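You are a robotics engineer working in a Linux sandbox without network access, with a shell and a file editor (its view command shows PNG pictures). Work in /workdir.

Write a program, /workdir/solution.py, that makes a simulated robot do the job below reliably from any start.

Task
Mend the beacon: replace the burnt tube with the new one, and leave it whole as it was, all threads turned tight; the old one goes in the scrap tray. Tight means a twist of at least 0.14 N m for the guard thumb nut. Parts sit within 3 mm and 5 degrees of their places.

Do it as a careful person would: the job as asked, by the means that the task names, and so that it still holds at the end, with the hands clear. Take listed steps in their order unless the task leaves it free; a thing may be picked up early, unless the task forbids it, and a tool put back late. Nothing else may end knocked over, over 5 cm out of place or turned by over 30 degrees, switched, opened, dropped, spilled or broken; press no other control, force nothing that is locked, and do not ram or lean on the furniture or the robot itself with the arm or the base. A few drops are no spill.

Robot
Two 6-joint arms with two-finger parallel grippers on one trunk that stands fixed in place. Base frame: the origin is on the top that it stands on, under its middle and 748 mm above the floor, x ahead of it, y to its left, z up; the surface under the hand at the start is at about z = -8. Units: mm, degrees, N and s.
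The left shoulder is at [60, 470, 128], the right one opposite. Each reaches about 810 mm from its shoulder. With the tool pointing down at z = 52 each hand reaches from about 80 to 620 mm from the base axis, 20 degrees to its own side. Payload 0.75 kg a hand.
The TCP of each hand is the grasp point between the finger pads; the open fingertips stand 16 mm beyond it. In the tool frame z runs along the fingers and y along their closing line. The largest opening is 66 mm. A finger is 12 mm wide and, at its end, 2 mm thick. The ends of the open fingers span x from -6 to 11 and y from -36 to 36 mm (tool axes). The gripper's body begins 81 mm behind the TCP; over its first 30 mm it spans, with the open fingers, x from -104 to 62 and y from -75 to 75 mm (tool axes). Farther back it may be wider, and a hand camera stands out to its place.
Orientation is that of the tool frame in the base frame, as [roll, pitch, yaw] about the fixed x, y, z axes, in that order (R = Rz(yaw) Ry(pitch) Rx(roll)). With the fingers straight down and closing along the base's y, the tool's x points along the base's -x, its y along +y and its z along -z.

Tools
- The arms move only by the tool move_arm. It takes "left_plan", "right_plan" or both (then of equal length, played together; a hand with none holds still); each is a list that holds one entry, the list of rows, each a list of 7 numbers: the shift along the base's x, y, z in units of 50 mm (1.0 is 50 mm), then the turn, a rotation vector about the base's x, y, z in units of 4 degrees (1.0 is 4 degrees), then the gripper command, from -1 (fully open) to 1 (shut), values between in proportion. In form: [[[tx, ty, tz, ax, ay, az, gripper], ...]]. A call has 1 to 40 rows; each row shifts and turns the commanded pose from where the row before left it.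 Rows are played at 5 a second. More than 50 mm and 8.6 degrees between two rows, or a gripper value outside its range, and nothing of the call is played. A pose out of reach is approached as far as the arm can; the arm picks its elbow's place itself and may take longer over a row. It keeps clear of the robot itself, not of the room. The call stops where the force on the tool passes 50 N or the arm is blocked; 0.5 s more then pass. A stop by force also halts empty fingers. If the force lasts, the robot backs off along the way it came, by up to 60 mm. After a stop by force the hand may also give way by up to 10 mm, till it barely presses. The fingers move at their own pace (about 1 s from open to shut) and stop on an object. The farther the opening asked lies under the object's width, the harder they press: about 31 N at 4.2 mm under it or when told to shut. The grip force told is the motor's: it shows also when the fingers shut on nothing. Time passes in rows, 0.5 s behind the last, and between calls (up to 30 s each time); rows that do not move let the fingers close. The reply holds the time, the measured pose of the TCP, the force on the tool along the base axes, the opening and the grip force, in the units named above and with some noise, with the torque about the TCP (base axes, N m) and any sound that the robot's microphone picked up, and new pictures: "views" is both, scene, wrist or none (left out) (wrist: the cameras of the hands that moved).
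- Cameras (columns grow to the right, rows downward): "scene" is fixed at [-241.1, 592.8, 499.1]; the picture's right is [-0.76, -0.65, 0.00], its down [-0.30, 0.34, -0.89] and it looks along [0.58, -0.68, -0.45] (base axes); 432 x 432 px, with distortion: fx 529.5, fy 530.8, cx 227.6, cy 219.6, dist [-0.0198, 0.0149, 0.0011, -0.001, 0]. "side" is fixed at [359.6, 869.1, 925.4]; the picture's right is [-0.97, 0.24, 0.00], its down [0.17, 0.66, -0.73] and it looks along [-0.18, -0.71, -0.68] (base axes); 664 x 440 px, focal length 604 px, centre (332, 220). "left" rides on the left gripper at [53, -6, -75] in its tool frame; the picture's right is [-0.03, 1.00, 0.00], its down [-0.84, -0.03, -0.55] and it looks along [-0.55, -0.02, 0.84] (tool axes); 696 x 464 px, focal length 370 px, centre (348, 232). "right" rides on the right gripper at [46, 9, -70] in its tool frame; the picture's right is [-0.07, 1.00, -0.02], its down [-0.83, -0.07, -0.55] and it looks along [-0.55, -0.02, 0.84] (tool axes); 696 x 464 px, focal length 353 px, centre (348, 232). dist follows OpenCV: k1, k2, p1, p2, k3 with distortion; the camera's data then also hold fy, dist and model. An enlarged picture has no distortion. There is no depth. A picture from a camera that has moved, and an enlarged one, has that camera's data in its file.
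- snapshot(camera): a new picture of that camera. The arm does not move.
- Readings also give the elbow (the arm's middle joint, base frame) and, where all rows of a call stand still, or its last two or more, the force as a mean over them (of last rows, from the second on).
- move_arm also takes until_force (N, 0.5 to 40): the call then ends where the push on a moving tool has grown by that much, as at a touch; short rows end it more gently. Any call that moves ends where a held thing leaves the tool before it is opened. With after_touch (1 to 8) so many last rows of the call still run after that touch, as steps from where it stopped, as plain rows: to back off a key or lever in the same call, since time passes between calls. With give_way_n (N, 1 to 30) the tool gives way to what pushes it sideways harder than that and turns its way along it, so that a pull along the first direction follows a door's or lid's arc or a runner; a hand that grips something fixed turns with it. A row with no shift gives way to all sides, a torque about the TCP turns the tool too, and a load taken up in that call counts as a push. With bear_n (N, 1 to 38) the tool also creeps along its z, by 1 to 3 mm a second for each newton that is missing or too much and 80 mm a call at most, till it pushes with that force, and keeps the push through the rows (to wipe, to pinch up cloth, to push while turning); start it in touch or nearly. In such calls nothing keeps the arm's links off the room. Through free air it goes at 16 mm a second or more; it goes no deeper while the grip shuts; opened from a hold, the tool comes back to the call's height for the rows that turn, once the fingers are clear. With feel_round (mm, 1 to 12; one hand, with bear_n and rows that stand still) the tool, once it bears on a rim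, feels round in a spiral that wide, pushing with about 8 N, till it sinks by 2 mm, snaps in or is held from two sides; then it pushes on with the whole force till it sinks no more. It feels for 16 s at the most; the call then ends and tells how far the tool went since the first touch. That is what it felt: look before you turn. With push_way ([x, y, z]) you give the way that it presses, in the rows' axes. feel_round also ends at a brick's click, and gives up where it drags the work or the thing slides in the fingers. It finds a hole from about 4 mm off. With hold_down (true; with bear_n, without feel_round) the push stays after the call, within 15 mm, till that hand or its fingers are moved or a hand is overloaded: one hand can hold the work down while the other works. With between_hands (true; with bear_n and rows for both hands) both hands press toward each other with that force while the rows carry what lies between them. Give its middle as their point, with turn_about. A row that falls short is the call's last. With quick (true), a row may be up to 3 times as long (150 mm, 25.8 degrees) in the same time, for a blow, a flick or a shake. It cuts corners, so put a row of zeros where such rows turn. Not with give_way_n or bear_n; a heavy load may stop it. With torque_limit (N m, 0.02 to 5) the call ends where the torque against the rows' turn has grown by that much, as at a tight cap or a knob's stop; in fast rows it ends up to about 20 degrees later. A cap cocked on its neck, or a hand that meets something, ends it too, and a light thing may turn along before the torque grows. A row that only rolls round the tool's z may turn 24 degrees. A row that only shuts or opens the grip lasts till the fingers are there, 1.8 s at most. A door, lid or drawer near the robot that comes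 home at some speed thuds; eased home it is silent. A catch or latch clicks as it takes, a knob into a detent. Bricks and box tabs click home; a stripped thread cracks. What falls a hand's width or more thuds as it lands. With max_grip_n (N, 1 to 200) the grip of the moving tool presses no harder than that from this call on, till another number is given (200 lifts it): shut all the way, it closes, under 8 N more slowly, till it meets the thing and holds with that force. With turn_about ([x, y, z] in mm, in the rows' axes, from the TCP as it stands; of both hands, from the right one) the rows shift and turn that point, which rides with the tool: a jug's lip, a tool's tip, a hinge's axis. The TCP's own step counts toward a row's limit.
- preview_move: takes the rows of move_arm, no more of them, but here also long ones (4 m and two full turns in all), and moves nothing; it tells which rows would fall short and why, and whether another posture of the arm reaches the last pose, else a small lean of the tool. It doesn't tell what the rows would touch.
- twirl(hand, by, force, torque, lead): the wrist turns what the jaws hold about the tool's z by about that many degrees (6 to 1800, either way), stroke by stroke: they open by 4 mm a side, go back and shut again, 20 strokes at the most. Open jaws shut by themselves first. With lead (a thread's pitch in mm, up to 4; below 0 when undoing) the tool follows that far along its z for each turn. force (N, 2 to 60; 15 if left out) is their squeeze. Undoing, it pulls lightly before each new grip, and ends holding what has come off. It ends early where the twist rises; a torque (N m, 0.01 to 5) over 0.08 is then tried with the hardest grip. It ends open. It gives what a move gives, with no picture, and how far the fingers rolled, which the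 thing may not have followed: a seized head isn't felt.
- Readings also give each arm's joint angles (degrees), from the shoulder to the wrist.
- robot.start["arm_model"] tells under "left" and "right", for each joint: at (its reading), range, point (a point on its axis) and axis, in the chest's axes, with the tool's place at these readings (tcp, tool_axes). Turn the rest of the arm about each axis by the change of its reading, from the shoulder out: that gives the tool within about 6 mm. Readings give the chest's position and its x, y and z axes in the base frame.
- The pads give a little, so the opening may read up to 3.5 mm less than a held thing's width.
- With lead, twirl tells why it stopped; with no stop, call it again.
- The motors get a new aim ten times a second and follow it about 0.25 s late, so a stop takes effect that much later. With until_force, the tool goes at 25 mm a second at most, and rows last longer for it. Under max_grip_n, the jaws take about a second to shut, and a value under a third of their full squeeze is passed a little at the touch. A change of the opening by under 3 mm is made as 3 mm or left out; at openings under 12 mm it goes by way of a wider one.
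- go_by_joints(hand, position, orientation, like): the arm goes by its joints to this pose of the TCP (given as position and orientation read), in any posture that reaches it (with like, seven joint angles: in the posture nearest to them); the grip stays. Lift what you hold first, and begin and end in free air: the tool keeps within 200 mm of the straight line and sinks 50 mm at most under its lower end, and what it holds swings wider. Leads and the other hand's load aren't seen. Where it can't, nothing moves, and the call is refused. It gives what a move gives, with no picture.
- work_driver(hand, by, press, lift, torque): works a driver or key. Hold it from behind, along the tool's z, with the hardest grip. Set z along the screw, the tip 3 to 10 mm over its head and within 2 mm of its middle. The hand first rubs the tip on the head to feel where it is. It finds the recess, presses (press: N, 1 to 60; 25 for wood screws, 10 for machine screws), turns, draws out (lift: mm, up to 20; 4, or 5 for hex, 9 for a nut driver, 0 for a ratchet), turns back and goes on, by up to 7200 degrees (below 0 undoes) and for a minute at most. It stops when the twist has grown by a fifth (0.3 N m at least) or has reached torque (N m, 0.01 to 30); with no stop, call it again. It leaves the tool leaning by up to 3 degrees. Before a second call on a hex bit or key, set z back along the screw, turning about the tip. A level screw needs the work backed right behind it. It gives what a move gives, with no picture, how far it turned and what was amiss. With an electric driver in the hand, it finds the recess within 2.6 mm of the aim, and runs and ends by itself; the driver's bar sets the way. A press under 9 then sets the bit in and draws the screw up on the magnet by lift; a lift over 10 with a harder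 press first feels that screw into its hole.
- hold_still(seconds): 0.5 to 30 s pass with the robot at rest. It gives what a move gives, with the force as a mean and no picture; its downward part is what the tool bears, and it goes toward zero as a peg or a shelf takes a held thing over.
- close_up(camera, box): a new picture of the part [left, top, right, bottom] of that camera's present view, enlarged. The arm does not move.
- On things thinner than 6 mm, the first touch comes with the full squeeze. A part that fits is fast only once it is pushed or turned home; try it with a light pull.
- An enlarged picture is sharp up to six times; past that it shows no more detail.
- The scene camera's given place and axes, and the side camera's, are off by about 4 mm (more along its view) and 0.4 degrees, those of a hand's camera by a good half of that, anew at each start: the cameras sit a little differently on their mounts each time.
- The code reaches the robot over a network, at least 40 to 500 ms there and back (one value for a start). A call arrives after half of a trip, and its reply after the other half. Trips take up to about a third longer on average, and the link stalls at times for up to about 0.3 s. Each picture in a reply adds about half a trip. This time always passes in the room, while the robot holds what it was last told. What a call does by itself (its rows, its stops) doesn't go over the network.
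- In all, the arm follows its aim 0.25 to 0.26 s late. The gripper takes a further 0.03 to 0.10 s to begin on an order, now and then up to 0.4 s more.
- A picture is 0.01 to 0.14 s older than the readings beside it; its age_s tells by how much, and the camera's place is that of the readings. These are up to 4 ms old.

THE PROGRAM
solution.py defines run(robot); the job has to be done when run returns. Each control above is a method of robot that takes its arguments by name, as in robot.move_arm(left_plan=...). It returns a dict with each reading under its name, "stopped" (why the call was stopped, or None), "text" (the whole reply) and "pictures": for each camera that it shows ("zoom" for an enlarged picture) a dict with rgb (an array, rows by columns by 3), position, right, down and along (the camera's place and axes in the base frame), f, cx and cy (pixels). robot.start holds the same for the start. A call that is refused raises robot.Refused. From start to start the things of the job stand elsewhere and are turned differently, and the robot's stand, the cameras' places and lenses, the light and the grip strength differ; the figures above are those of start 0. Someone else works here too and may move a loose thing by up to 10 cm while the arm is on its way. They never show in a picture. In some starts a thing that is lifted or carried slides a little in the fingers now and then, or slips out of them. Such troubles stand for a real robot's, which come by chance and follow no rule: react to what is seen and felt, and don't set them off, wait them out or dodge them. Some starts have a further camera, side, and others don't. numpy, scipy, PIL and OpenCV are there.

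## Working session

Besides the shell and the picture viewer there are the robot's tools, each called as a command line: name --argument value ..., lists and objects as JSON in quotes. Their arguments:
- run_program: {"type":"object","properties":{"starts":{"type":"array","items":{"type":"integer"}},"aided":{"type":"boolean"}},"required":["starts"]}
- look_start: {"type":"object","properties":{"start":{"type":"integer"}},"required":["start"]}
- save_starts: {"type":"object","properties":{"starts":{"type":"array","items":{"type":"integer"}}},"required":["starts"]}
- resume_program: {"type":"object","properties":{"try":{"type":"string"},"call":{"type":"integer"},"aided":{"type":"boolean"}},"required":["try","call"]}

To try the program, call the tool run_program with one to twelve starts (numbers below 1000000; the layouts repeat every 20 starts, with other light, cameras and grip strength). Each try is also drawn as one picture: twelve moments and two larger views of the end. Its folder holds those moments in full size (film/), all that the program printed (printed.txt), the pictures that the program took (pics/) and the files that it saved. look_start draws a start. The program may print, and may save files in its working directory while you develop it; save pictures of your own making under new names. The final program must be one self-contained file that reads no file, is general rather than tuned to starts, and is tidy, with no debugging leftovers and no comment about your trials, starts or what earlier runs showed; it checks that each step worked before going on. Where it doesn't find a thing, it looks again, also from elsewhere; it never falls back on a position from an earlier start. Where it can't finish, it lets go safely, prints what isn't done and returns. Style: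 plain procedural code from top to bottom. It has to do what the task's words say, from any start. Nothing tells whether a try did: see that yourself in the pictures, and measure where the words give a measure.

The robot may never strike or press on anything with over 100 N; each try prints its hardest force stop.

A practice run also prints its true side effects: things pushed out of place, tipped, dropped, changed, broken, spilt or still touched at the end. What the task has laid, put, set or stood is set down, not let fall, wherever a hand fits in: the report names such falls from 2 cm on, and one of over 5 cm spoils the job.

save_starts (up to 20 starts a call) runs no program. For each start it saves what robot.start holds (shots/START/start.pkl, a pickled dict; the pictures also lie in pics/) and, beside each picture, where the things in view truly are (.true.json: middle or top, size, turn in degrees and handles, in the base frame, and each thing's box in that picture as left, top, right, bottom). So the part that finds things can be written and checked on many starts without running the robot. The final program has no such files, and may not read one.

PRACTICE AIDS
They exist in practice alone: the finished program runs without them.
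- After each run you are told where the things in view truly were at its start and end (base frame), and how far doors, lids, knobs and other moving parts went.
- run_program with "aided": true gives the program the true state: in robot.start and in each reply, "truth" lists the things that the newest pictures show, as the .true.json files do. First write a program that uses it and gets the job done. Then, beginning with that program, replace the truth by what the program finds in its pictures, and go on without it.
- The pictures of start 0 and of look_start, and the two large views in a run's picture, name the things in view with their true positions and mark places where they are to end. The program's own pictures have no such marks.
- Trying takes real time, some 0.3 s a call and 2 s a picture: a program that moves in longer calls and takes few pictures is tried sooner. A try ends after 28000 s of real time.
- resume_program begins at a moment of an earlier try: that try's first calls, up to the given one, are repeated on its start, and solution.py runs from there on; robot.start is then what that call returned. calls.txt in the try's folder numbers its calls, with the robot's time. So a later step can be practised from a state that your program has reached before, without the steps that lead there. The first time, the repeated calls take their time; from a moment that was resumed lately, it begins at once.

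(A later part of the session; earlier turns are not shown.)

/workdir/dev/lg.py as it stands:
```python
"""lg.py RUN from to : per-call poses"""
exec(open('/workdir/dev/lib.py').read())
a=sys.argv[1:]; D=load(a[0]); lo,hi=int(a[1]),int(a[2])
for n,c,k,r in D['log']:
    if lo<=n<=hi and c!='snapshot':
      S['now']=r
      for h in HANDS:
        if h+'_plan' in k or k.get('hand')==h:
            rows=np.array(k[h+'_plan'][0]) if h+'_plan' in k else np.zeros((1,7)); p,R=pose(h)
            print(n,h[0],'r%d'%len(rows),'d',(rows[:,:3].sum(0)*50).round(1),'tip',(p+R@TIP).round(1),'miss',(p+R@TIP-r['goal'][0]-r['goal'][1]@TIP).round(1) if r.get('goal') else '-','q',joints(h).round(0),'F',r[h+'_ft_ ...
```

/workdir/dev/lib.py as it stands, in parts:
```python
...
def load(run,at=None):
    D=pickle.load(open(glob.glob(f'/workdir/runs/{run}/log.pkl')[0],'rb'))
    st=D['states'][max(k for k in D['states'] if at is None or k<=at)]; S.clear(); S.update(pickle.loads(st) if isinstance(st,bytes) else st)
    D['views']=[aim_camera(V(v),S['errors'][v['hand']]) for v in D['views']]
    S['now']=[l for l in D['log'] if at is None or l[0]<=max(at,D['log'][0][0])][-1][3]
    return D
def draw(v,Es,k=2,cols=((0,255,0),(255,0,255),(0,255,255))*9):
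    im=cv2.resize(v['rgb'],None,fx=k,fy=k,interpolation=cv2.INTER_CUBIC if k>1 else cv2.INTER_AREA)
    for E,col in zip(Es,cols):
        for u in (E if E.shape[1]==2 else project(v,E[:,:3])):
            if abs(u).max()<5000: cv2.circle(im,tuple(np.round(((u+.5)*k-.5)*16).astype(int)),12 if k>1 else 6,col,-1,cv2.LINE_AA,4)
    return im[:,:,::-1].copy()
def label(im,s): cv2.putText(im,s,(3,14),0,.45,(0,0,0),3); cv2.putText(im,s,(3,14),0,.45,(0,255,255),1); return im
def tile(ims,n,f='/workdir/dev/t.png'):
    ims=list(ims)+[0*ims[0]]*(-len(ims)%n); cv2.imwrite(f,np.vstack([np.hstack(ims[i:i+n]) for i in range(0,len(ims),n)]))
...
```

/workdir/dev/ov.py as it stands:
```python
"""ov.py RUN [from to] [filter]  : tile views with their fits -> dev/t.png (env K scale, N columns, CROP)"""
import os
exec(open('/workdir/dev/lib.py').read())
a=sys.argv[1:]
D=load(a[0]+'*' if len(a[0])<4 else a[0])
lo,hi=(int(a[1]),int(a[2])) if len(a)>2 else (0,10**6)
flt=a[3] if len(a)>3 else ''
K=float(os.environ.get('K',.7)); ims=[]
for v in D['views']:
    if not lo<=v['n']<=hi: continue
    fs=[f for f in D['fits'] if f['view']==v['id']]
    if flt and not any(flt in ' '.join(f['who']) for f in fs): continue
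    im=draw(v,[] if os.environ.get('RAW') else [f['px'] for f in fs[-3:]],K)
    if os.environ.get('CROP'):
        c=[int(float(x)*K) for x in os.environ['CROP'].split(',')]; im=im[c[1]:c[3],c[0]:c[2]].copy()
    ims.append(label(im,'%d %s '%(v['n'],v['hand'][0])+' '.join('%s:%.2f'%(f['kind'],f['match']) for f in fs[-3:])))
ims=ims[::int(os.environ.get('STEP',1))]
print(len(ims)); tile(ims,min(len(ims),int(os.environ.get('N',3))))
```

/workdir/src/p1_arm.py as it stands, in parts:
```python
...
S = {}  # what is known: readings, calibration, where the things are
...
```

```bash
cd /workdir && cat src/p1* src/p2* src/p3* src/p4* | sed -n 325,615p
```

```text
# point, direction, shade (1: lighter inside, -1: darker inside, 0: either).

def outline(corners, step=1.5, shade=0):
    corners = np.array(corners, float)
    sides = np.roll(corners, -1, axis=0) - corners
    run = np.r_[0, np.cumsum(norm(sides))]
    at = np.arange(step / 2, run[-1], step)
    i = np.searchsorted(run, at) - 1
    along = unit(sides[i])
    return np.c_[corners[i] + along * (at - run[i])[:, None], along, np.full(len(at), shade)]


def hoop(r, z, x=0, count=36):
    a = np.linspace(0, 2 * np.pi, count, endpoint=False)
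    return np.c_[x + r * np.cos(a), r * np.sin(a), np.full(count, z)]


def circle(r, z, x=0, shade=0):
    return outline(hoop(r, z, x, 90), np.clip(r / 10, 1.2, 3), shade)


def solid(points, shade=0, step=1.5, seen=True, opaque=True):
    points = np.array(points, float)
    planes = np.unique(ConvexHull(points).equations.round(3), axis=0)
    return dict(points=points, planes=planes, shade=shade, step=step, seen=seen, opaque=opaque)


def lathe(profile, x=0, **looks):
    return solid(np.vstack([hoop(r, z, x) for r, z in profile]), **looks)


def box(xs, ys, zs):
    return np.array([[x, y, z] for x in xs for y in ys for z in zs], float)


def slab(x, y, r, profile):
    """A block with round corners, given by how far its side steps in at each height."""
    corners = box((r - x, x - r), (r - y, y - r), (0,))
    return solid([c + point for c in corners for inset, z in profile
                  for point in hoop(r - inset, z, count=16) if (point * c > -1).all()], step=2.5)


STUDS = (60, -60)
GUARD_RIM = circle(38.95, 2.4)
GUARD_TABS = outline([[71.7, 10.7, 2.4], [-71.7, 10.7, 2.4], [-71.7, -10.7, 2.4], [71.7, -10.7, 2.4]], 2)
ARROW = outline([[0, -39.6, 0], [-4.6, -45.9, 0], [4.6, -45.9, 0]], 1, 1)
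SHAPES = {
    "base": ([slab(79.7, 50.6, 5.8, [(4.75, 0), (1.4, -1.4), (0, -4.75), (0.1, -26.2), (1, -28.3)])]
             + [lathe([(2.9, 4.9), (2.9, 20.4), (1.9, 21.7)], x, shade=1) for x in STUDS]
             + [lathe([(7.7, 0), (7.7, 4.9)], x, shade=-1) for x in STUDS],
             [circle(34.4, 3.85, shade=-1), ARROW]),
    "tube": ([lathe([(19.85, 0), (19.85, 3.1)]),
              lathe([(11.85, 3.1), (11.85, 18.2), (11.05, 19)]),
              lathe([(5, 19), (9.5, 26), (9.5, 47), (3, 50)], seen=False)],
             [circle(11.45, 18.6)]),
    "ring": ([lathe([(19.6, 0), (20.15, 11.35), (12.25, 15)])], [circle(20.15, 11.35), circle(12.25, 15)]),
    "lens": ([lathe([(22.7, 0), (23.15, 5), (23.15, 56.5), (20.6, 60.15)])], []),
    "dome": ([lathe([(32.9, 4.6), (32.9, 4.7)]),
              lathe([(27.15, 4.7), (27.15, 62.6), (23.2, 70), (8, 74.5)])], []),
    "guard": ([lathe([(11.35, 76.4), (11.35, 91.4), (10.35, 92.4)]),
               lathe([(35, 3), (35, 70), (20, 80)], seen=False, opaque=False),
               lathe([(38.95, 0), (38.95, 2.4)], seen=False),
               solid(box((-71.7, 71.7), (-10.7, 10.7), (0, 2.4)), seen=False)],
              [GUARD_RIM[abs(GUARD_RIM[:, 1]) > 9.3], GUARD_TABS[abs(GUARD_TABS[:, 0]) > 38],
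               circle(28.3, 2.4), circle(10.95, 92)] + [circle(3.4, 2.4, x) for x in STUDS]),
    "nut": ([lathe([(10.35, 2.5), (10.35, 13.3)], step=1)], [circle(10.35, 13.3), circle(3.2, 13.3)]),
    "tray": ([solid(box((-75, 75), (-59, 59), (0, 39)))], []),
}
BLOCK = SHAPES["base"][0][0]
BASE_HEIGHT = 34
SEAT = {"tube": 0, "ring": 3.1, "lens": 0, "dome": 0, "guard": 5, "nut": 7.2}  # over the base's top
NOTHING = dict(p=np.zeros(3), R=np.eye(3), size=1, shape=([], []))
HAND_POINTS = np.vstack([  # the rail, the two camera brackets and the wrist
    box((-19, 0, 19), np.linspace(-76, 76, 11), (-75,)),
    box((42, 62), (-15, 0, 15), (-72, -95)),
    box((-104, -80, -55), (-25, 0, 25), (-100, -125, -150)),
    box((-32, 32), (-38, 0, 38), (-120, -160, -200, -235))])
CAMERA = np.array([50, 0, -73])  # about where a hand's camera is, tool frame


def finger_sections(width):
    """The corners of one finger at its tip, its middle and its root."""
    sections = (box((-1.7, 8.35), (0, 1.66), (16,)), box((-17.5, 17.7), (4.2, 21.3), (-30,)),
                box((-29, 29), (5, 28), (-40, -60)))
    return [corners + [0, width / 2 + 0.25, 0] for corners in sections]


def fingers(p, R, width):
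    tip, middle, root = finger_sections(width)
    solids = [solid(np.vstack([middle, end]) * [1, side, 1], shade=-1, seen=end is tip)
              for side in (1, -1) for end in (tip, root)]
    return dict(p=p, R=R, size=1, shape=(solids, []))


def thing(kind, p, R):
    return dict(kind=kind, p=np.array(p, float), R=R, size=S["size"], shape=SHAPES[kind])


def to_world(t, points):
    return t["p"] + np.asarray(points) @ t["R"].T * t["size"]


def to_local(t, points):
    return (points - t["p"]) @ t["R"] / t["size"]


def along_with(t, other, p, R):
    """The pose that is to another thing as (p, R) is to t."""
    return to_world(other, to_local(t, p)), other["R"] @ t["R"].T @ R


def seated(kind, x=0):
    """A part in its place on the base."""
    return thing(kind, to_world(S["base"], [x, 0, SEAT[kind]]), S["base"]["R"])


def assembly(parts):
    """The shape of the base with parts, given as (kind, x), in their places."""
    solids, creases = map(list, SHAPES["base"])
    for kind, x in parts:
        at = np.array([x, 0, SEAT[kind]])
        for s in SHAPES[kind][0]:
            planes = np.c_[s["planes"][:, :3], s["planes"] @ np.r_[-at, 1]]
            solids.append(dict(s, points=s["points"] + at, planes=planes))
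        creases += [crease + np.r_[at, 0, 0, 0, 0] for crease in SHAPES[kind][1]]
    return solids, creases


# ---------------------------------------------------------------- pictures

def aim_camera(view, errors):
    """Give a view the camera's true pose."""
    p, R = corrected(view["hand"], view["read"], errors)
    view["C"] = p + R @ (view["mount"][0] + errors[9:12])
    view["R"] = R @ turn(errors[12:15]) @ view["mount"][1]
    view["fingers"] = dict(view["fingers"], p=p, R=R)
    return view


def look(hand):
    picture = call("snapshot", camera=hand)["pictures"][hand]
    p, R = read_pose(hand)
    axes = np.array([picture["right"], picture["down"], picture["along"]]).T
    view = dict(hand=hand, read=(p, R), fingers=fingers(p, R, opening(hand)),
                mount=(R.T @ (picture["position"] - p), R.T @ Rotation.from_matrix(axes).as_matrix()),
                image=cv2.GaussianBlur(picture["rgb"].astype(np.float32), (0, 0), 0.8),
                f=picture["f"], centre=np.array([picture["cx"], picture["cy"]]) - 0.5)
    return aim_camera(view, S["errors"][hand])


def project(view, points):
    seen = (points - view["C"]) @ view["R"]
    return seen[..., :2] / np.maximum(seen[..., 2:], 1e-3) * view["f"] + view["centre"]


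def at_height(view, pixel, z):
    ray = view["R"] @ np.r_[(pixel - view["centre"]) / view["f"], 1]
    return view["C"] + ray * (z - view["C"][2]) / ray[2]


def in_view(view, pixels):
    return ((pixels > 2) & (pixels < np.array(view["image"].shape[1::-1]) - 3)).all(-1)


def sample(image, pixels):
    """The image's values at any array of pixels."""
    flat = np.zeros((pixels.size // 2048 + 1, 1024, 2), np.float32)
    flat.flat[:pixels.size] = pixels.clip(-9, 9999).ravel()
    values = cv2.remap(image, flat, None, cv2.INTER_LINEAR, borderMode=cv2.BORDER_REPLICATE)
    values = values.reshape((-1,) + image.shape[2:])[:pixels.size // 2]
    return values.reshape(pixels.shape[:-1] + image.shape[2:])


def hues(view):
    """Red over green and green over blue, as logarithms."""
    return -np.diff(np.log(cv2.GaussianBlur(view["image"], (0, 0), 1) + 8))


def bare_table(view):
    """1 where the picture has the table's colour."""
    if "table" not in view:
        alike = norm(hues(view) - S["table hue"][view["hand"]]) < 0.085
        light = view["image"].mean(-1)
        alike &= light > 45
        alike &= light > 0.5 * np.median(light[alike] if alike.any() else 0)
        view["table"] = cv2.medianBlur(alike.astype(np.uint8), 5).astype(np.float32)
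    return view["table"]


def plain(view):
    """Where the picture is white or grey."""
    return norm(hues(view) - S["table hue"][view["hand"]] - [0.16, 0.14]) < 0.13


def redness(view):
    hue = hues(view) - S["table hue"][view["hand"]]
    return np.float32((hue[..., 0] > 0.6) & (hue[..., 1] < 0.6))


def blobs(mask, least):
    """The pixels of each patch in a mask, the largest first."""
    count, labels, stats, _ = cv2.connectedComponentsWithStats(mask.astype(np.uint8))
    order = sorted(range(1, count), key=lambda i: -stats[i, cv2.CC_STAT_AREA])
    return [np.argwhere(labels == i)[:, ::-1] for i in order if stats[i, cv2.CC_STAT_AREA] > least]


# ---------------------------------------------------------- fitting shapes

def hidden(t, points, camera, margin):
    """Which points a thing hides from a camera."""
    points, camera = to_local(t, points), to_local(t, camera)
    result = np.zeros(len(points), bool)
    for s in t["shape"][0]:
        if s["opaque"]:
            a = points @ s["planes"][:, :3].T + s["planes"][:, 3] - margin
            b = s["planes"] @ np.r_[camera, 1] - margin
            crossing = a / np.where(abs(a - b) < 1e-9, 1e-9, a - b)
            enters = np.where(a > b, crossing, 0).max(1, initial=0)
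            result |= enters < np.where(a <= b, crossing, 1).min(1, initial=1)
    return result


def edges(view, t, others=()):
    """The edges of a thing that a view should show."""
    solids, creases = t["shape"]
    camera, found = to_local(t, view["C"]), list(creases)
    for s in solids:
        if s["seen"]:
            ahead = unit(s["points"].mean(0) - camera)
            across = unit(np.cross(ahead, [0.6, 0.1, 0.2]))
            seen = (s["points"] - camera) @ np.array([across, np.cross(ahead, across), ahead]).T
            flat = (1000 * seen[:, :2] / np.maximum(seen[:, 2:], 1)).astype(np.float32)
            rim = cv2.convexHull(flat, clockwise=True, returnPoints=False)[:, 0]
            found.append(outline(s["points"][rim], s["step"], s["shade"]))
    E = np.vstack(found)
    E = np.c_[to_world(t, E[:, :3]), E[:, 3:6] @ t["R"].T, E[:, 6]]
    E = E[~hidden(t, E[:, :3], view["C"], -0.3)]
    for other in others:
        E = E[~hidden(other, E[:, :3], view["C"], 0.7)]
    return E


def shown(view, t):
    """The share of a thing's edges that is in the picture and clear of the fingers."""
    pixels = project(view, edges(view, t, [view["fingers"]])[:, :3])
    return in_view(view, pixels).sum() / max(len(edges(view, t)), 1)


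def edge_pixels(view, E):
    pixels = project(view, E[:, :3])
    along = unit(project(view, E[:, :3] + 0.2 * E[:, 3:6]) - pixels)
    return pixels, along[:, ::-1] * [-1, 1]


def match_edges(view, E, reach):
    """For each edge point: itself, its pixel and normal, the way to the picture's edge, a weight."""
    E = E[in_view(view, project(view, E[:, :3]))]
    pixels, normals = edge_pixels(view, E)
    steps = np.arange(-reach - 1.5, reach + 1.6, 0.5)
    across = pixels[:, None] + steps[:, None] * normals[:, None]
    along = (normals[:, ::-1] * [1.5, -1.5])[:, None]
    profile = sum(sample(view["image"], across + k * along) for k in (-1, 0, 1)) / 3
    change = profile[:, 2:] - profile[:, :-2]
    slope, steps = norm(change), steps[2:-2]
    before, here, after = slope[:, :-2], slope[:, 1:-1], slope[:, 2:]
    peak = (here >= before) & (here > after) & (change[:, 1:-1].sum(-1) * E[:, 6:] <= 0)
    merit = peak * np.sqrt(np.clip(here - 3, 0, 40)) * np.exp(-(steps / reach) ** 2)
    best = np.arange(len(E)), merit.argmax(1)
    found = merit[best] > 0
    finer = 0.25 * (before - after)[best] / np.minimum((before - 2 * here + after)[best], -1e-6)
    weights = np.clip((here[best] - 3) / 6, 0, 1) * found
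    return E[:, :3], pixels, normals, steps[best[1]] + finer * found, weights


def robust_step(J, misses, weights, spread, x, sigma):
    """A least-squares step that discounts stray edges and keeps x within about sigma."""
    step = np.zeros(len(x))
    for _ in range(4):
        w = 0.3 * weights / (spread + (misses - J @ step) ** 2 / spread) ** 2
        step = np.linalg.solve(J.T @ (J * w[:, None]) + np.diag(1 / sigma ** 2),
                               J.T @ (w * misses) - x / sigma ** 2)
    return step


def moved(t, x):
    return dict(t, p=t["p"] + x[:3], R=turn(x[3:6]) @ t["R"])


def fit(views, t, sigma, others=(), reaches=(6, 4, 3, 2, 2)):
    """Shift and turn a thing, by about sigma, onto its edges. "match" is the share found."""
    sigma, x = np.maximum(sigma, 1e-3), np.zeros(6)
```

```bash
cd /workdir && ls runs/036_start30; cat runs/036_start30/printed.txt | tail -20; tail -60 runs/036_start30/say.txt | cut -c1-220
```

```text
calls.txt
film
film.png
log.pkl
pics
printed.txt
say.txt
solution.py
Stopped: the lens did not come off. Not done: take off the lens; take off the ring; put the burnt tube in the tray; put on the new tube; put on the ring; put on the lens; put on the dome; put on the guard; turn the first nut tight; turn the second nut tight
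[0 0s] MARK look_round()
[52 85s]   look_round() -> None
[52 85s] MARK stand_tube()
[54 110s]   find(left new tube) -> <tube [302.4 236.5  18. ] yaw 42.0 tilt 102.4 m 0.91>
[84 148s]   find(left new tube) -> <tube [ 97.3 105.   18.2] yaw -61.6 tilt 103.1 m 0.72>
[111 185s]   find(left new tube) -> <tube [ 99.1 109.    9. ] yaw -37.6 tilt 0.1 m 0.74>
[111 185s]   stand_tube() -> <tube [ 99.1 109.    9. ] yaw -37.6 tilt 0.1 m 0.74>
[111 185s]   choose_stance(60) -> left
[111 185s] MARK take_off(left first nut 60)
[115 194s]   sight_on_beacon(left nut 60) -> <nut [252.3  38.3  40.3] yaw -121.0 tilt 0.1 m 0.76>
[132 214s]   wrench(left -1) -> False
[168 355s]   spin(left -1) -> 4.45
[186 375s]   lift_nut(left first nut) -> True
[186 375s]   turn_off(left first nut <nut [252.3  38.3  40.3] yaw -121.0 tilt 0.1 m 0.76>) -> True
[200 390s]   take_off(left first nut 60) -> None
[200 390s]   choose_stance(-60) -> left
[200 390s] MARK take_off(left second nut -60)
[204 398s]   sight_on_beacon(left nut -60) -> <nut [314.2 143.4  39.6] yaw -123.1 tilt 0.1 m 0.88>
[220 416s]   wrench(left -1) -> False
[254 545s]   spin(left -1) -> 5.12
[271 564s]   lift_nut(left second nut) -> True
[271 564s]   turn_off(left second nut <nut [314.2 143.4  39.6] yaw -123.1 tilt 0.1 m 0.88>) -> True
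[287 579s]   take_off(left second nut -60) -> None
[287 579s] MARK take_off(left guard)
[292 587s]   sight_on_beacon(left guard 0) -> <guard [279.2  93.9  38. ] yaw -120.8 tilt 0.2 m 0.76>
[320 614s]   take_off(left guard) -> None
[320 614s] MARK take_off(left dome)
[324 619s]   sight_on_beacon(left dome 0) -> <dome [278.8  92.1  33.1] yaw -120.6 tilt 0.1 m 0.85>
[354 647s]   take_off(left dome) -> None
[354 647s] MARK take_off(left lens)
[358 652s]   sight_on_beacon(left lens 0) -> None
[372 667s]   sight_on_beacon(left lens 0) -> None
[385 682s]   sight_on_beacon(left lens 0) -> None
[398 696s]   sight_on_beacon(left lens 0) -> None
[411 711s]   sight_on_beacon(left lens 0) -> None
[424 726s]   sight_on_beacon(left lens 0) -> None
[435 741s] MARK end
[435 741s] real 751.6933801174164 cpu 57.368676849
```

```bash
cd /workdir && python dev/lg.py 036_start30 320 372 | cut -c1-200; N=3 python dev/ov.py 036_start30 320 372
```

```text
321 l r2 d [0. 0. 0.] tip [189.6 220.9 122.6] miss - q [-60.  -1. 109.  -3.  73. -91.] F [0.3, -0.6, -2.6] T -0.02 w 65.5 0.1  
322 l r9 d [  81.  -118.5    1.9] tip [265.1 101.5 125.6] miss [-0.9 -0.5 -0.3] q [-59.  25.  77.  -3.  79. -27.] F [-4.0, 5.2, -0.6] T 0.07 w 65.5 0.0  
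324 l r2 d [14.2 -6.8  0.8] tip [280.   94.5 126.7] miss [1.  0.3 0.6] q [-58.  28.  73.  -3.  80. -27.] F [-2.6, 6.1, -1.4] T 0.02 w 65.5 0.0  
325 l r1 d [-3.1 -3.6  0. ] tip [280.   92.8 127. ] miss [1.2 0.7 0.3] q [-58.  28.  72.  -3.  80. -27.] F [-4.0, 5.4, -2.0] T 0.02 w 65.5 0.1  
326 l r2 d [ -3.    0.5 -14.9] tip [278.5  91.7 116.3] miss [-0.4 -0.4  1.3] q [-58.  28.  74.  -3.  78. -27.] F [1.8, -1.1, 1.8] T 0.03 w 65.5 0.0  
327 l r1 d [  1.3   0.8 -12.1] tip [279.2  91.7 104.6] miss [ 0.4 -0.4  0.2] q [-58.  29.  75.  -3.  76. -27.] F [0.9, -0.1, 1.8] T 0.01 w 65.5 0.1  
328 l r1 d [ -1.   -0.2 -12. ] tip [278.5  92.1  91.6] miss [-0.4 -0.  -1. ] q [-58.  30.  77.  -3.  74. -26.] F [1.0, -0.8, 1.7] T 0.02 w 65.5 0.0  
329 l r1 d [ 1.   0.4 -3. ] tip [279.   92.4  89.2] miss [0.2 0.3 0.6] q [-58.  30.  77.  -3.  74. -26.] F [0.6, 0.6, 2.7] T -0.03 w 65.5 0.1  
330 l r1 d [-0.4 -0.5 -5. ] tip [278.9  91.5  84.2] miss [ 0.  -0.6  0. ] q [-58.  30.  78.  -3.  73. -27.] F [0.2, -0.9, 2.0] T -0.05 w 65.5 0.0  
331 l r1 d [ 0.5  0.9 -3.6] tip [278.   92.4  81.1] miss [-0.8  0.3  0.5] q [-58.  30.  78.  -3.  72. -27.] F [0.6, 0.4, 1.5] T 0.01 w 65.5 0.1  
332 l r2 d [0. 0. 0.] tip [278.5  93.1  80. ] miss - q [-58.  30.  78.  -3.  72. -27.] F [0.9, -0.4, 5.2] T 0.04 w 53.5 16.4  
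333 l r2 d [ 1.5 -2.9 16.2] tip [278.6  92.9  83.7] miss [-0.2  0.7 -3.3] q [-58.  30.  78.  -3.  73. -27.] F [0.1, 1.1, -3.6] T 0.05 w 53.5 16.0  
334 l r1 d [ 0.1 -0.6  7.1] tip [278.8  92.4  88.9] miss [-0.1  0.4 -1.8] q [-58.  30.  77.  -3.  74. -27.] F [0.2, -0.9, -3.7] T 0.05 w 53.5 15.7  
335 l r1 d [-0.1 -0.1  7.1] tip [278.9  92.4  96.1] miss [-0.1  0.4  0.2] q [-58.  30.  76.  -3.  75. -27.] F [0.0, -0.6, -3.1] T -0.01 w 53.5 15.2  
336 l r1 d [-0.2 -0.1  4.6] tip [278.6  91.3 100.5] miss [-0.3 -0.6 -0.2] q [-58.  29.  76.  -3.  75. -27.] F [0.4, 0.2, -3.8] T -0.06 w 53.5 15.3  
337 l r2 d [ 0.3  2.  20.1] tip [278.6  92.7 121.3] miss [-0.2  0.6  0.8] q [-58.  28.  73.  -3.  79. -27.] F [0.1, 0.0, -2.8] T -0.09 w 53.5 15.6  
338 l r2 d [-0.7  0.  20.1] tip [279.   92.2 140.6] miss [ 0.1  0.1 -0.6] q [-58.  28.  70.  -3.  83. -27.] F [0.1, 0.2, -3.6] T 0.04 w 53.5 15.9  
339 l r1 d [-0.8  0.2 14.4] tip [279.4  91.5 154.5] miss [ 0.4 -0.6 -0.5] q [-58.  27.  68.  -3.  85. -27.] F [0.5, -0.8, -2.5] T 0.05 w 53.5 15.1  
340 l r8 d [-17.3 204.1 -16.2] tip [263.3 294.6 151.7] miss [-1.  -0.9  2.8] q [-39.  -4. 107.  -3.  78.  -7.] F [2.2, -3.8, 0.3] T 0.07 w 53.5 15.2  
341 l r4 d [  3.    0.5 -91.1] tip [264.9 297.6  65.7] miss [ 0.6  2.2 -0.5] q [-38.   3. 118.  -3.  61.  -7.] F [0.5, -1.3, 3.2] T -0.06 w 53.5 15.5  
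343 l r1 d [-0.9 -2.1 -8. ] tip [264.5 295.2  57.1] miss [ 0.1 -1.  -0.5] q [-38.   4. 119.  -3.  59.  -7.] F [0.4, -0.1, 2.7] T 0.04 w 53.5 15.5  
344 l r1 d [ 0.3  1.4 -7.6] tip [264.1 296.4  49.1] miss [-0.4  0.2 -0.6] q [-38.   4. 120.  -3.  57.  -7.] F [0.6, 0.0, 2.0] T -0.01 w 53.5 15.2  
345 l r1 d [ 0.6 -0.3 -2.5] tip [265.3 296.9  46.7] miss [1.  0.6 0.1] q [-38.   5. 120.  -3.  57.  -7.] F [0.6, 0.1, 1.1] T -0.01 w 53.5 15.9  
346 l r1 d [-0.9 -1.  -2.5] tip [264.9 296.   44.2] miss [ 0.4 -0.1  0.1] q [-38.   5. 120.  -3.  56.  -6.] F [0.1, -0.6, 1.2] T -0.01 w 53.5 15.1  
347 l r1 d [-0.2  0.1 -2.5] tip [264.5 295.7  43.3] miss [-0.  -0.4  1.6] q [-38.   5. 120.  -3.  56.  -6.] F [-0.3, 0.8, 5.5] T -0.11 w 53.5 15.5  
348 l r1 d [ 0.1  0.5 -1.7] tip [264.6 295.6  43.2] miss [ 0.1 -0.5  1.5] q [-38.   5. 120.  -3.  56.  -7.] F [-3.1, 0.9, 12.1] T 0.01 w 53.5 16.3  
349 l r1 d [-0.1  0.5 -1.5] tip [264.7 295.4  43.1] miss [ 0.2 -0.7  1.4] q [-38.   5. 120.  -3.  56.  -7.] F [-2.9, 0.8, 15.1] T -0.05 w 53.5 15.6  
350 l r2 d [ 2.  -3.3  8.3] tip [264.7 295.4  43.2] miss - q [-38.   5. 120.  -3.  56.  -7.] F [0.1, 1.1, 2.7] T -0.02 w 53.5 15.4  
351 l r2 d [0. 0. 0.] tip [265.3 295.1  43.1] miss - q [-38.   5. 120.  -3.  56.  -7.] F [2.6, -0.5, -0.2] T -0.07 w 65.5 0.0  
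352 l r3 d [ 2.  -1.6 15.9] tip [265.2 294.6  55.5] miss [-0.2 -0.5  0.4] q [-38.   4. 119.  -3.  58.  -7.] F [0.3, -0.8, -2.9] T -0.03 w 65.5 0.1  
353 l r3 d [-1.6  0.9 47.9] tip [265.8 296.3 102.6] miss [ 0.5  1.2 -0.1] q [-38.  -1. 113.  -3.  68.  -7.] F [0.6, -0.6, -3.1] T -0.02 w 65.5 0.1  
355 l r2 d [0. 0. 0.] tip [265.5 295.6 103.2] miss - q [-38.  -1. 113.  -3.  68.  -7.] F [0.9, -0.2, -3.9] T 0.02 w 61.6 0.2  
356 l r8 d [   4.8 -194.6    8.8] tip [269.6  99.4 113.3] miss [-0.7  0.1  2. ] q [-59.  26.  78.  -3.  76. -27.] F [-3.0, 5.7, -1.0] T -0.03 w 61.6 0.0  
358 l r1 d [10.9 -4.6 -2. ] tip [277.   93.  111.3] miss [-2.1 -1.1  0.2] q [-58.  28.  75.  -3.  77. -26.] F [-4.7, 5.2, -1.4] T 0.06 w 61.6 0.0  
359 l r1 d [ 2.1  1.1 -0. ] tip [278.7  93.4 111.4] miss [-0.4 -0.7  0.1] q [-58.  28.  75.  -3.  77. -26.] F [-2.5, 5.1, -1.1] T 0.0 w 61.6 0.1  
360 l r2 d [ -1.    3.  -17.4] tip [279.8  94.   98.2] miss [ 0.7 -0.  -1.2] q [-58.  29.  76.  -3.  75. -26.] F [-0.3, -0.9, 2.2] T -0.04 w 61.6 0.1  
361 l r1 d [ -1.   -0.4 -12. ] tip [279.6  93.8  86.7] miss [ 0.5 -0.2  0.5] q [-58.  30.  78.  -3.  73. -27.] F [0.3, -0.5, 2.4] T -0.11 w 61.6 0.0  
362 l r1 d [-0.4  0.1 -8.6] tip [278.9  94.3  77.7] miss [-0.2  0.3 -0.4] q [-58.  30.  78.  -3.  72. -27.] F [0.0, -0.8, 2.7] T 0.07 w 61.6 0.0  
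363 l r1 d [ 0.6 -0.  -5. ] tip [279.4  94.3  72.6] miss [ 0.3  0.3 -0.2] q [-58.  31.  79.  -3.  71. -27.] F [-0.2, -0.6, 2.8] T 0.07 w 61.6 0.0  
364 l r1 d [-0.3 -0.4 -2.4] tip [279.1  94.1  70.6] miss [0.  0.1 0.5] q [-58.  31.  79.  -3.  71. -26.] F [-0.9, -1.5, 2.7] T 0.06 w 61.6 0.1  
365 l r2 d [0. 0. 0.] tip [279.4  94.3  68.6] miss - q [-58.  31.  79.  -3.  71. -26.] F [-0.7, 1.0, 1.3] T 0.05 w 19.3 15.6  
366 l r1 d [ 1.5 -1.6  4.8] tip [279.4  94.3  68.6] miss - q [-58.  31.  79.  -3.  71. -26.] F [-1.2, -0.8, -0.8] T 0.1 w 19.3 15.7  
367 l r2 d [0. 0. 0.] tip [279.2  94.1  68.6] miss - q [-58.  31.  79.  -3.  71. -26.] F [-0.5, -0.1, 0.5] T 0.04 w 61.7 0.1  
368 l r3 d [ 0.8 -1.5 18.4] tip [279.7  93.8  79.7] miss [ 0.5 -0.3 -0.9] q [-58.  31.  78.  -3.  73. -26.] F [-0.4, -0.5, -3.8] T 0.05 w 61.7 0.0  
369 l r3 d [-2.9  1.3 44.7] tip [279.6  94.4 123.7] miss [ 0.4  0.3 -0.4] q [-58.  28.  73.  -3.  80. -26.] F [0.6, -1.2, -3.3] T 0.0 w 61.7 0.1  
370 l r2 d [-10.5   6.6 -18.4] tip [272.4  99.3 109.8] miss [ 2.1  0.  -1.3] q [-58.  27.  78.  -3.  76. -27.] F [4.1, -7.3, -0.2] T -0.06 w 61.7 0.0  
372 l r1 d [12.  -6.  -1.9] tip [278.5  94.3 113.1] miss [-0.7  0.1  1.7] q [-58.  28.  75.  -3.  77. -27.] F [-3.4, 4.7, -0.2] T 0.05 w 61.7 0.1  
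6
```

View /workdir/dev/t.png

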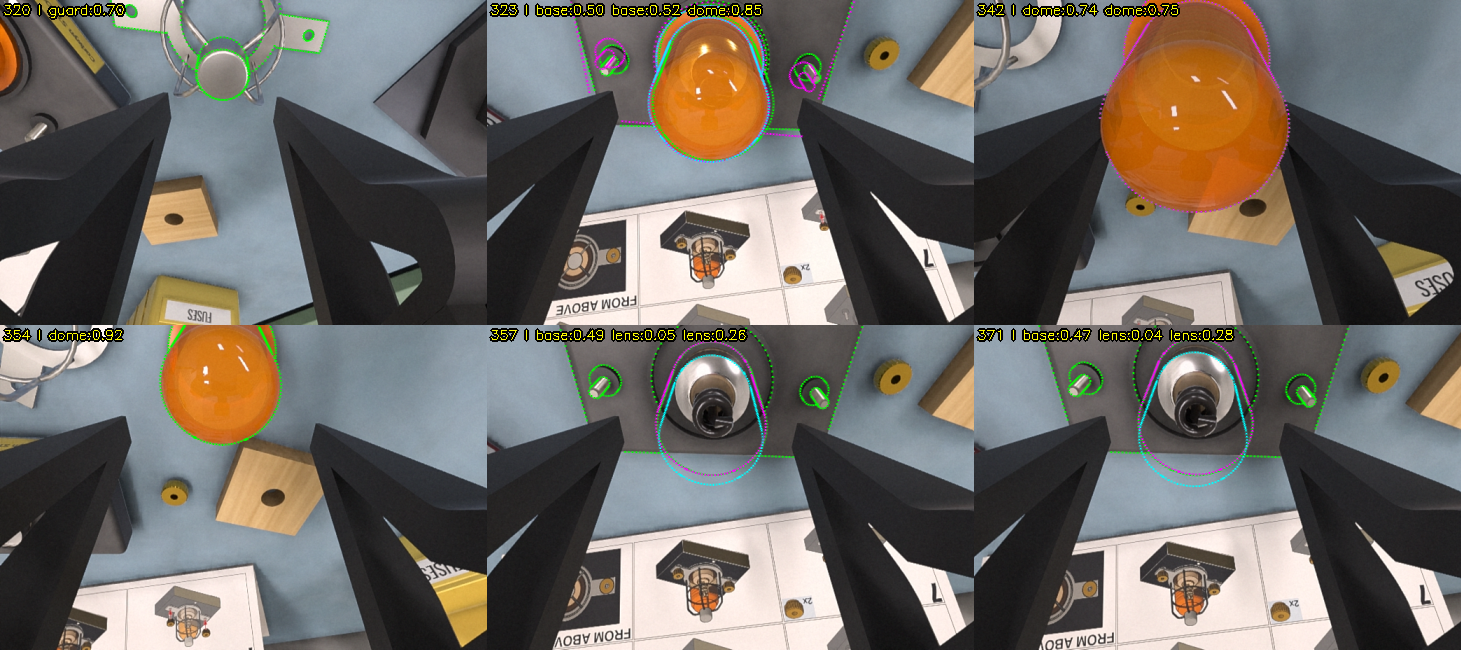

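```bash
cd /workdir && cat dev/ft.py; python dev/ft.py 036_start30 320 360 lens dome | cut -c1-200; RAW=1 N=2 K=1 python dev/ov.py 036_start30 323 354
```

```text
"""ft.py RUN from to name,name : truth and fits at each look"""
exec(open('/workdir/dev/lib.py').read())
a=sys.argv[1:]; D=load(a[0]); names=a[3].split(',')
for v in D['views']:
    if int(a[1])<=v['n']<=int(a[2]):
        fs=[f for f in D['fits'] if f['view']==v['id']]; tip=v['fingers']['p']
        print(v['n'],' '.join('%s%s y%d t%s'%(t['name'][-4:],[int(c) for c in t['centre']],t['yaw'],t.get('tilt')) for t in v['truth'] or [] if any(n in t['name'] for n in names) and norm((np.array(t['centre'])-tip)[:2])<90),'|',' '.join('%s%s y%.1f t%.1f m%.2f'%(f['kind'],f['p'].round(1).tolist(),heading(f['R'][:,0]),tilt(f['R']),f['match']) for f in fs[:4]))
320  | guard[190.1, 219.7, -2.6] y-62.1 t0.3 m0.70
323  | base[279.0, 94.2, 33.1] y-120.6 t0.0 m0.50 base[278.9, 92.1, 33.0] y-125.0 t0.0 m0.52 dome[278.8, 92.1, 33.1] y-120.6 t0.1 m0.85
342  | dome[265.6, 296.8, 19.2] y-120.5 t0.3 m0.74 dome[265.6, 296.7, 19.2] y-120.5 t0.3 m0.75
354  | dome[265.2, 294.7, -3.2] y-120.5 t0.2 m0.92
357  | base[279.1, 94.0, 32.9] y-120.6 t0.0 m0.49 base[279.1, 94.0, 32.9] y-120.6 t0.0 m0.49 lens[278.9, 93.7, 33.1] y-120.6 t0.1 m0.05 lens[285.5, 90.2, 30.7] y-120.6 t0.6 m0.26
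3
```

View /workdir/dev/t.png

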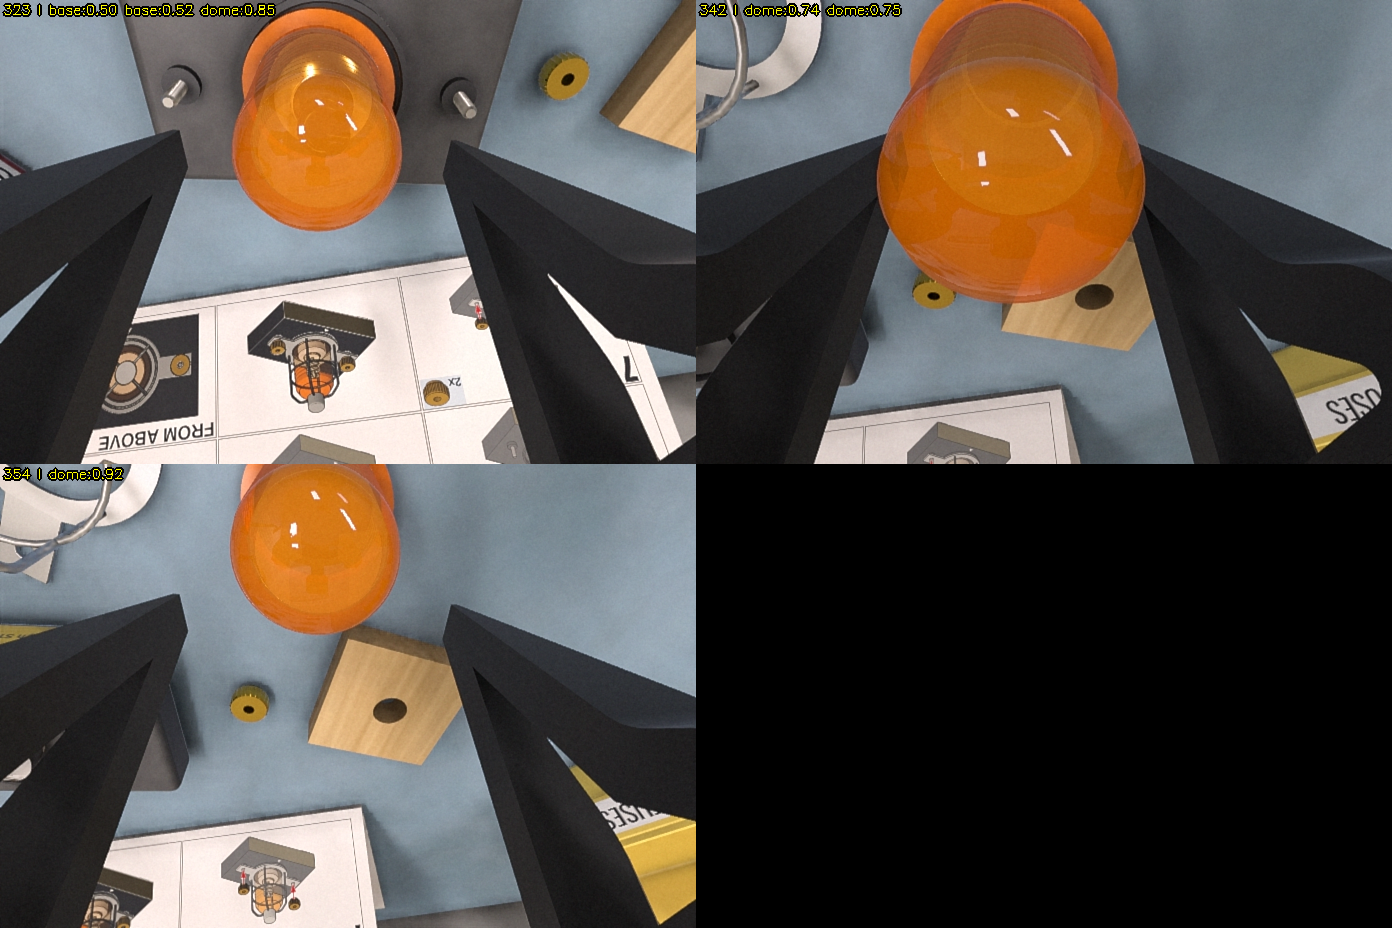

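```bash
cd /workdir && cat dev/pv.py; for s in 21 22 25 27; do grep -n "take_off(.* dome" runs/036_start$s/say.txt | head -3; done; cat dev/lib.py | head -60
```

```text
"""pv.py RUNPREFIX s:n s:n ... : views with fits"""
import os
exec(open('/workdir/dev/lib.py').read())
ims=[];K=float(os.environ.get('K',.7))
for a in sys.argv[2:]:
    s,n=a.split(':'); D=load(f'{sys.argv[1]}_start{s}')
    v=[v for v in D['views'] if v['n']==int(n)][0]; fs=[f for f in D['fits'] if f['view']==v['id']]
    ims.append(label(draw(v,[] if os.environ.get('RAW') else [f['px'] for f in fs[:3]],K),a+' '+' '.join('%s:%.2f'%(f['kind'],f['match']) for f in fs[:3])))
tile(ims,min(len(ims),int(os.environ.get('N',3))))
29:[343 656s] MARK take_off(right dome)
31:[376 687s]   take_off(right dome) -> None
30:[351 666s] MARK take_off(left dome)
32:[382 700s]   take_off(left dome) -> None
27:[334 683s] MARK take_off(left dome)
29:[365 716s]   take_off(left dome) -> None
30:[341 687s] MARK take_off(left dome)
32:[375 725s]   take_off(left dome) -> None
import glob,pickle,sys,time,json
exec(''.join(open(f).read() for f in sorted(glob.glob('/workdir/src/p*.py'))))
np.set_printoptions(precision=2,suppress=True,linewidth=200)
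class V(dict):
    def __missing__(s,k):
        if k=='rgb': return cv2.imdecode(s['png'],1)
        if k=='image': s[k]=cv2.GaussianBlur(s['rgb'].astype(np.float32),(0,0),.8); return s[k]
        raise KeyError(k)
def load(run,at=None):
    D=pickle.load(open(glob.glob(f'/workdir/runs/{run}/log.pkl')[0],'rb'))
    st=D['states'][max(k for k in D['states'] if at is None or k<=at)]; S.clear(); S.update(pickle.loads(st) if isinstance(st,bytes) else st)
    D['views']=[aim_camera(V(v),S['errors'][v['hand']]) for v in D['views']]
    S['now']=[l for l in D['log'] if at is None or l[0]<=max(at,D['log'][0][0])][-1][3]
    return D
def draw(v,Es,k=2,cols=((0,255,0),(255,0,255),(0,255,255))*9):
    im=cv2.resize(v['rgb'],None,fx=k,fy=k,interpolation=cv2.INTER_CUBIC if k>1 else cv2.INTER_AREA)
    for E,col in zip(Es,cols):
        for u in (E if E.shape[1]==2 else project(v,E[:,:3])):
            if abs(u).max()<5000: cv2.circle(im,tuple(np.round(((u+.5)*k-.5)*16).astype(int)),12 if k>1 else 6,col,-1,cv2.LINE_AA,4)
    return im[:,:,::-1].copy()
def label(im,s): cv2.putText(im,s,(3,14),0,.45,(0,0,0),3); cv2.putText(im,s,(3,14),0,.45,(0,255,255),1); return im
def tile(ims,n,f='/workdir/dev/t.png'):
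    ims=list(ims)+[0*ims[0]]*(-len(ims)%n); cv2.imwrite(f,np.vstack([np.hstack(ims[i:i+n]) for i in range(0,len(ims),n)]))
def plot(series,size=(300,300),title=''):
    im=np.full((size[1],size[0],3),255,np.uint8); A=np.vstack([s for s in series if len(s)]); lo,hi=A.min(0),A.max(0); hi=hi+1e-6
    f=lambda p:np.c_[10+(p[:,0]-lo[0])/(hi[0]-lo[0])*(size[0]-20),size[1]-10-(p[:,1]-lo[1])/(hi[1]-lo[1])*(size[1]-40)].astype(np.int32)
    z=f(np.zeros((1,2)))[0]; cv2.line(im,(int(z[0]),0),(int(z[0]),size[1]),(200,200,200)); cv2.line(im,(0,int(z[1])),(size[0],int(z[1])),(200,200,200))
    rg=np.random.RandomState(1)
    for s in series:
        c=tuple(int(x) for x in rg.randint(0,200,3))
        if len(s):
            cv2.polylines(im,[f(s)],False,c,1,cv2.LINE_AA)
            for p in f(s): cv2.circle(im,tuple(int(x) for x in p),2,c,-1)
    cv2.putText(im,title+' x %.1f..%.1f y %.1f..%.1f'%(lo[0],hi[0],lo[1],hi[1]),(3,14),0,.4,(0,0,0)); return im
```

```bash
cd /workdir && cat > dev/a1.py <<'E'
exec(open('/workdir/dev/lib.py').read())
ims=[]
for s in (21,22,25,27,30,34):
    D=load(f'036_start{s}')
    vs=[v for v in D['views'] if any(f['view']==v['id'] and f['kind']=='dome' for f in D['fits'])][:3]
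    for v in vs:
        ims.append(label(draw(v,[],1)[:320,170:520].copy(),f"{s}:{v['n']} s{S['size']:.3f}"))
        print(s,v['n'],[(t['name'],[round(c,1) for c in t['centre']]) for t in v['truth'] if any(k in t['name'] for k in ('lens','dome','base','beacon'))])
tile(ims,6)
E
python dev/a1.py
```

```text
21 346 [('beacon base', [227.0, -31.0, 27.0]), ('amber dome', [228.0, -32.0, 69.0])]
21 363 [('beacon base', [227.0, -31.0, 27.0]), ('amber dome', [353.0, -156.0, 59.0])]
21 376 [('beacon base', [227.0, -31.0, 27.0]), ('amber dome', [354.0, -158.0, 35.0])]
22 354 [('beacon base', [156.0, 203.0, 25.0]), ('amber dome', [155.0, 204.0, 67.0])]
22 371 [('beacon base', [156.0, 203.0, 25.0]), ('amber dome', [344.0, 293.0, 57.0])]
22 382 [('beacon base', [156.0, 203.0, 25.0]), ('amber dome', [343.0, 289.0, 34.0])]
25 337 [('beacon base', [251.0, 61.0, 20.0]), ('amber dome', [250.0, 61.0, 64.0])]
25 354 [('beacon base', [251.0, 61.0, 20.0]), ('amber dome', [395.0, 127.0, 50.0])]
25 365 [('beacon base', [251.0, 61.0, 20.0]), ('amber dome', [395.0, 129.0, 29.0])]
27 344 [('beacon base', [143.0, 3.0, 24.0]), ('amber dome', [144.0, 4.0, 66.0])]
27 363 [('beacon base', [143.0, 3.0, 24.0]), ('amber dome', [284.0, 26.0, 53.0])]
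27 375 [('beacon base', [143.0, 3.0, 24.0]), ('amber dome', [283.0, 25.0, 32.0])]
30 323 [('beacon base', [282.0, 97.0, 27.0]), ('amber dome', [282.0, 95.0, 73.0])]
30 342 [('beacon base', [282.0, 97.0, 27.0]), ('amber dome', [267.0, 299.0, 59.0])]
30 354 [('beacon base', [282.0, 97.0, 27.0]), ('amber dome', [267.0, 297.0, 37.0])]
34 346 [('beacon base', [301.0, 181.0, 24.0]), ('amber dome', [300.0, 182.0, 69.0])]
34 363 [('beacon base', [301.0, 181.0, 24.0]), ('amber dome', [434.0, 149.0, 56.0])]
34 375 [('beacon base', [301.0, 181.0, 24.0]), ('amber dome', [435.0, 147.0, 33.0])]
```

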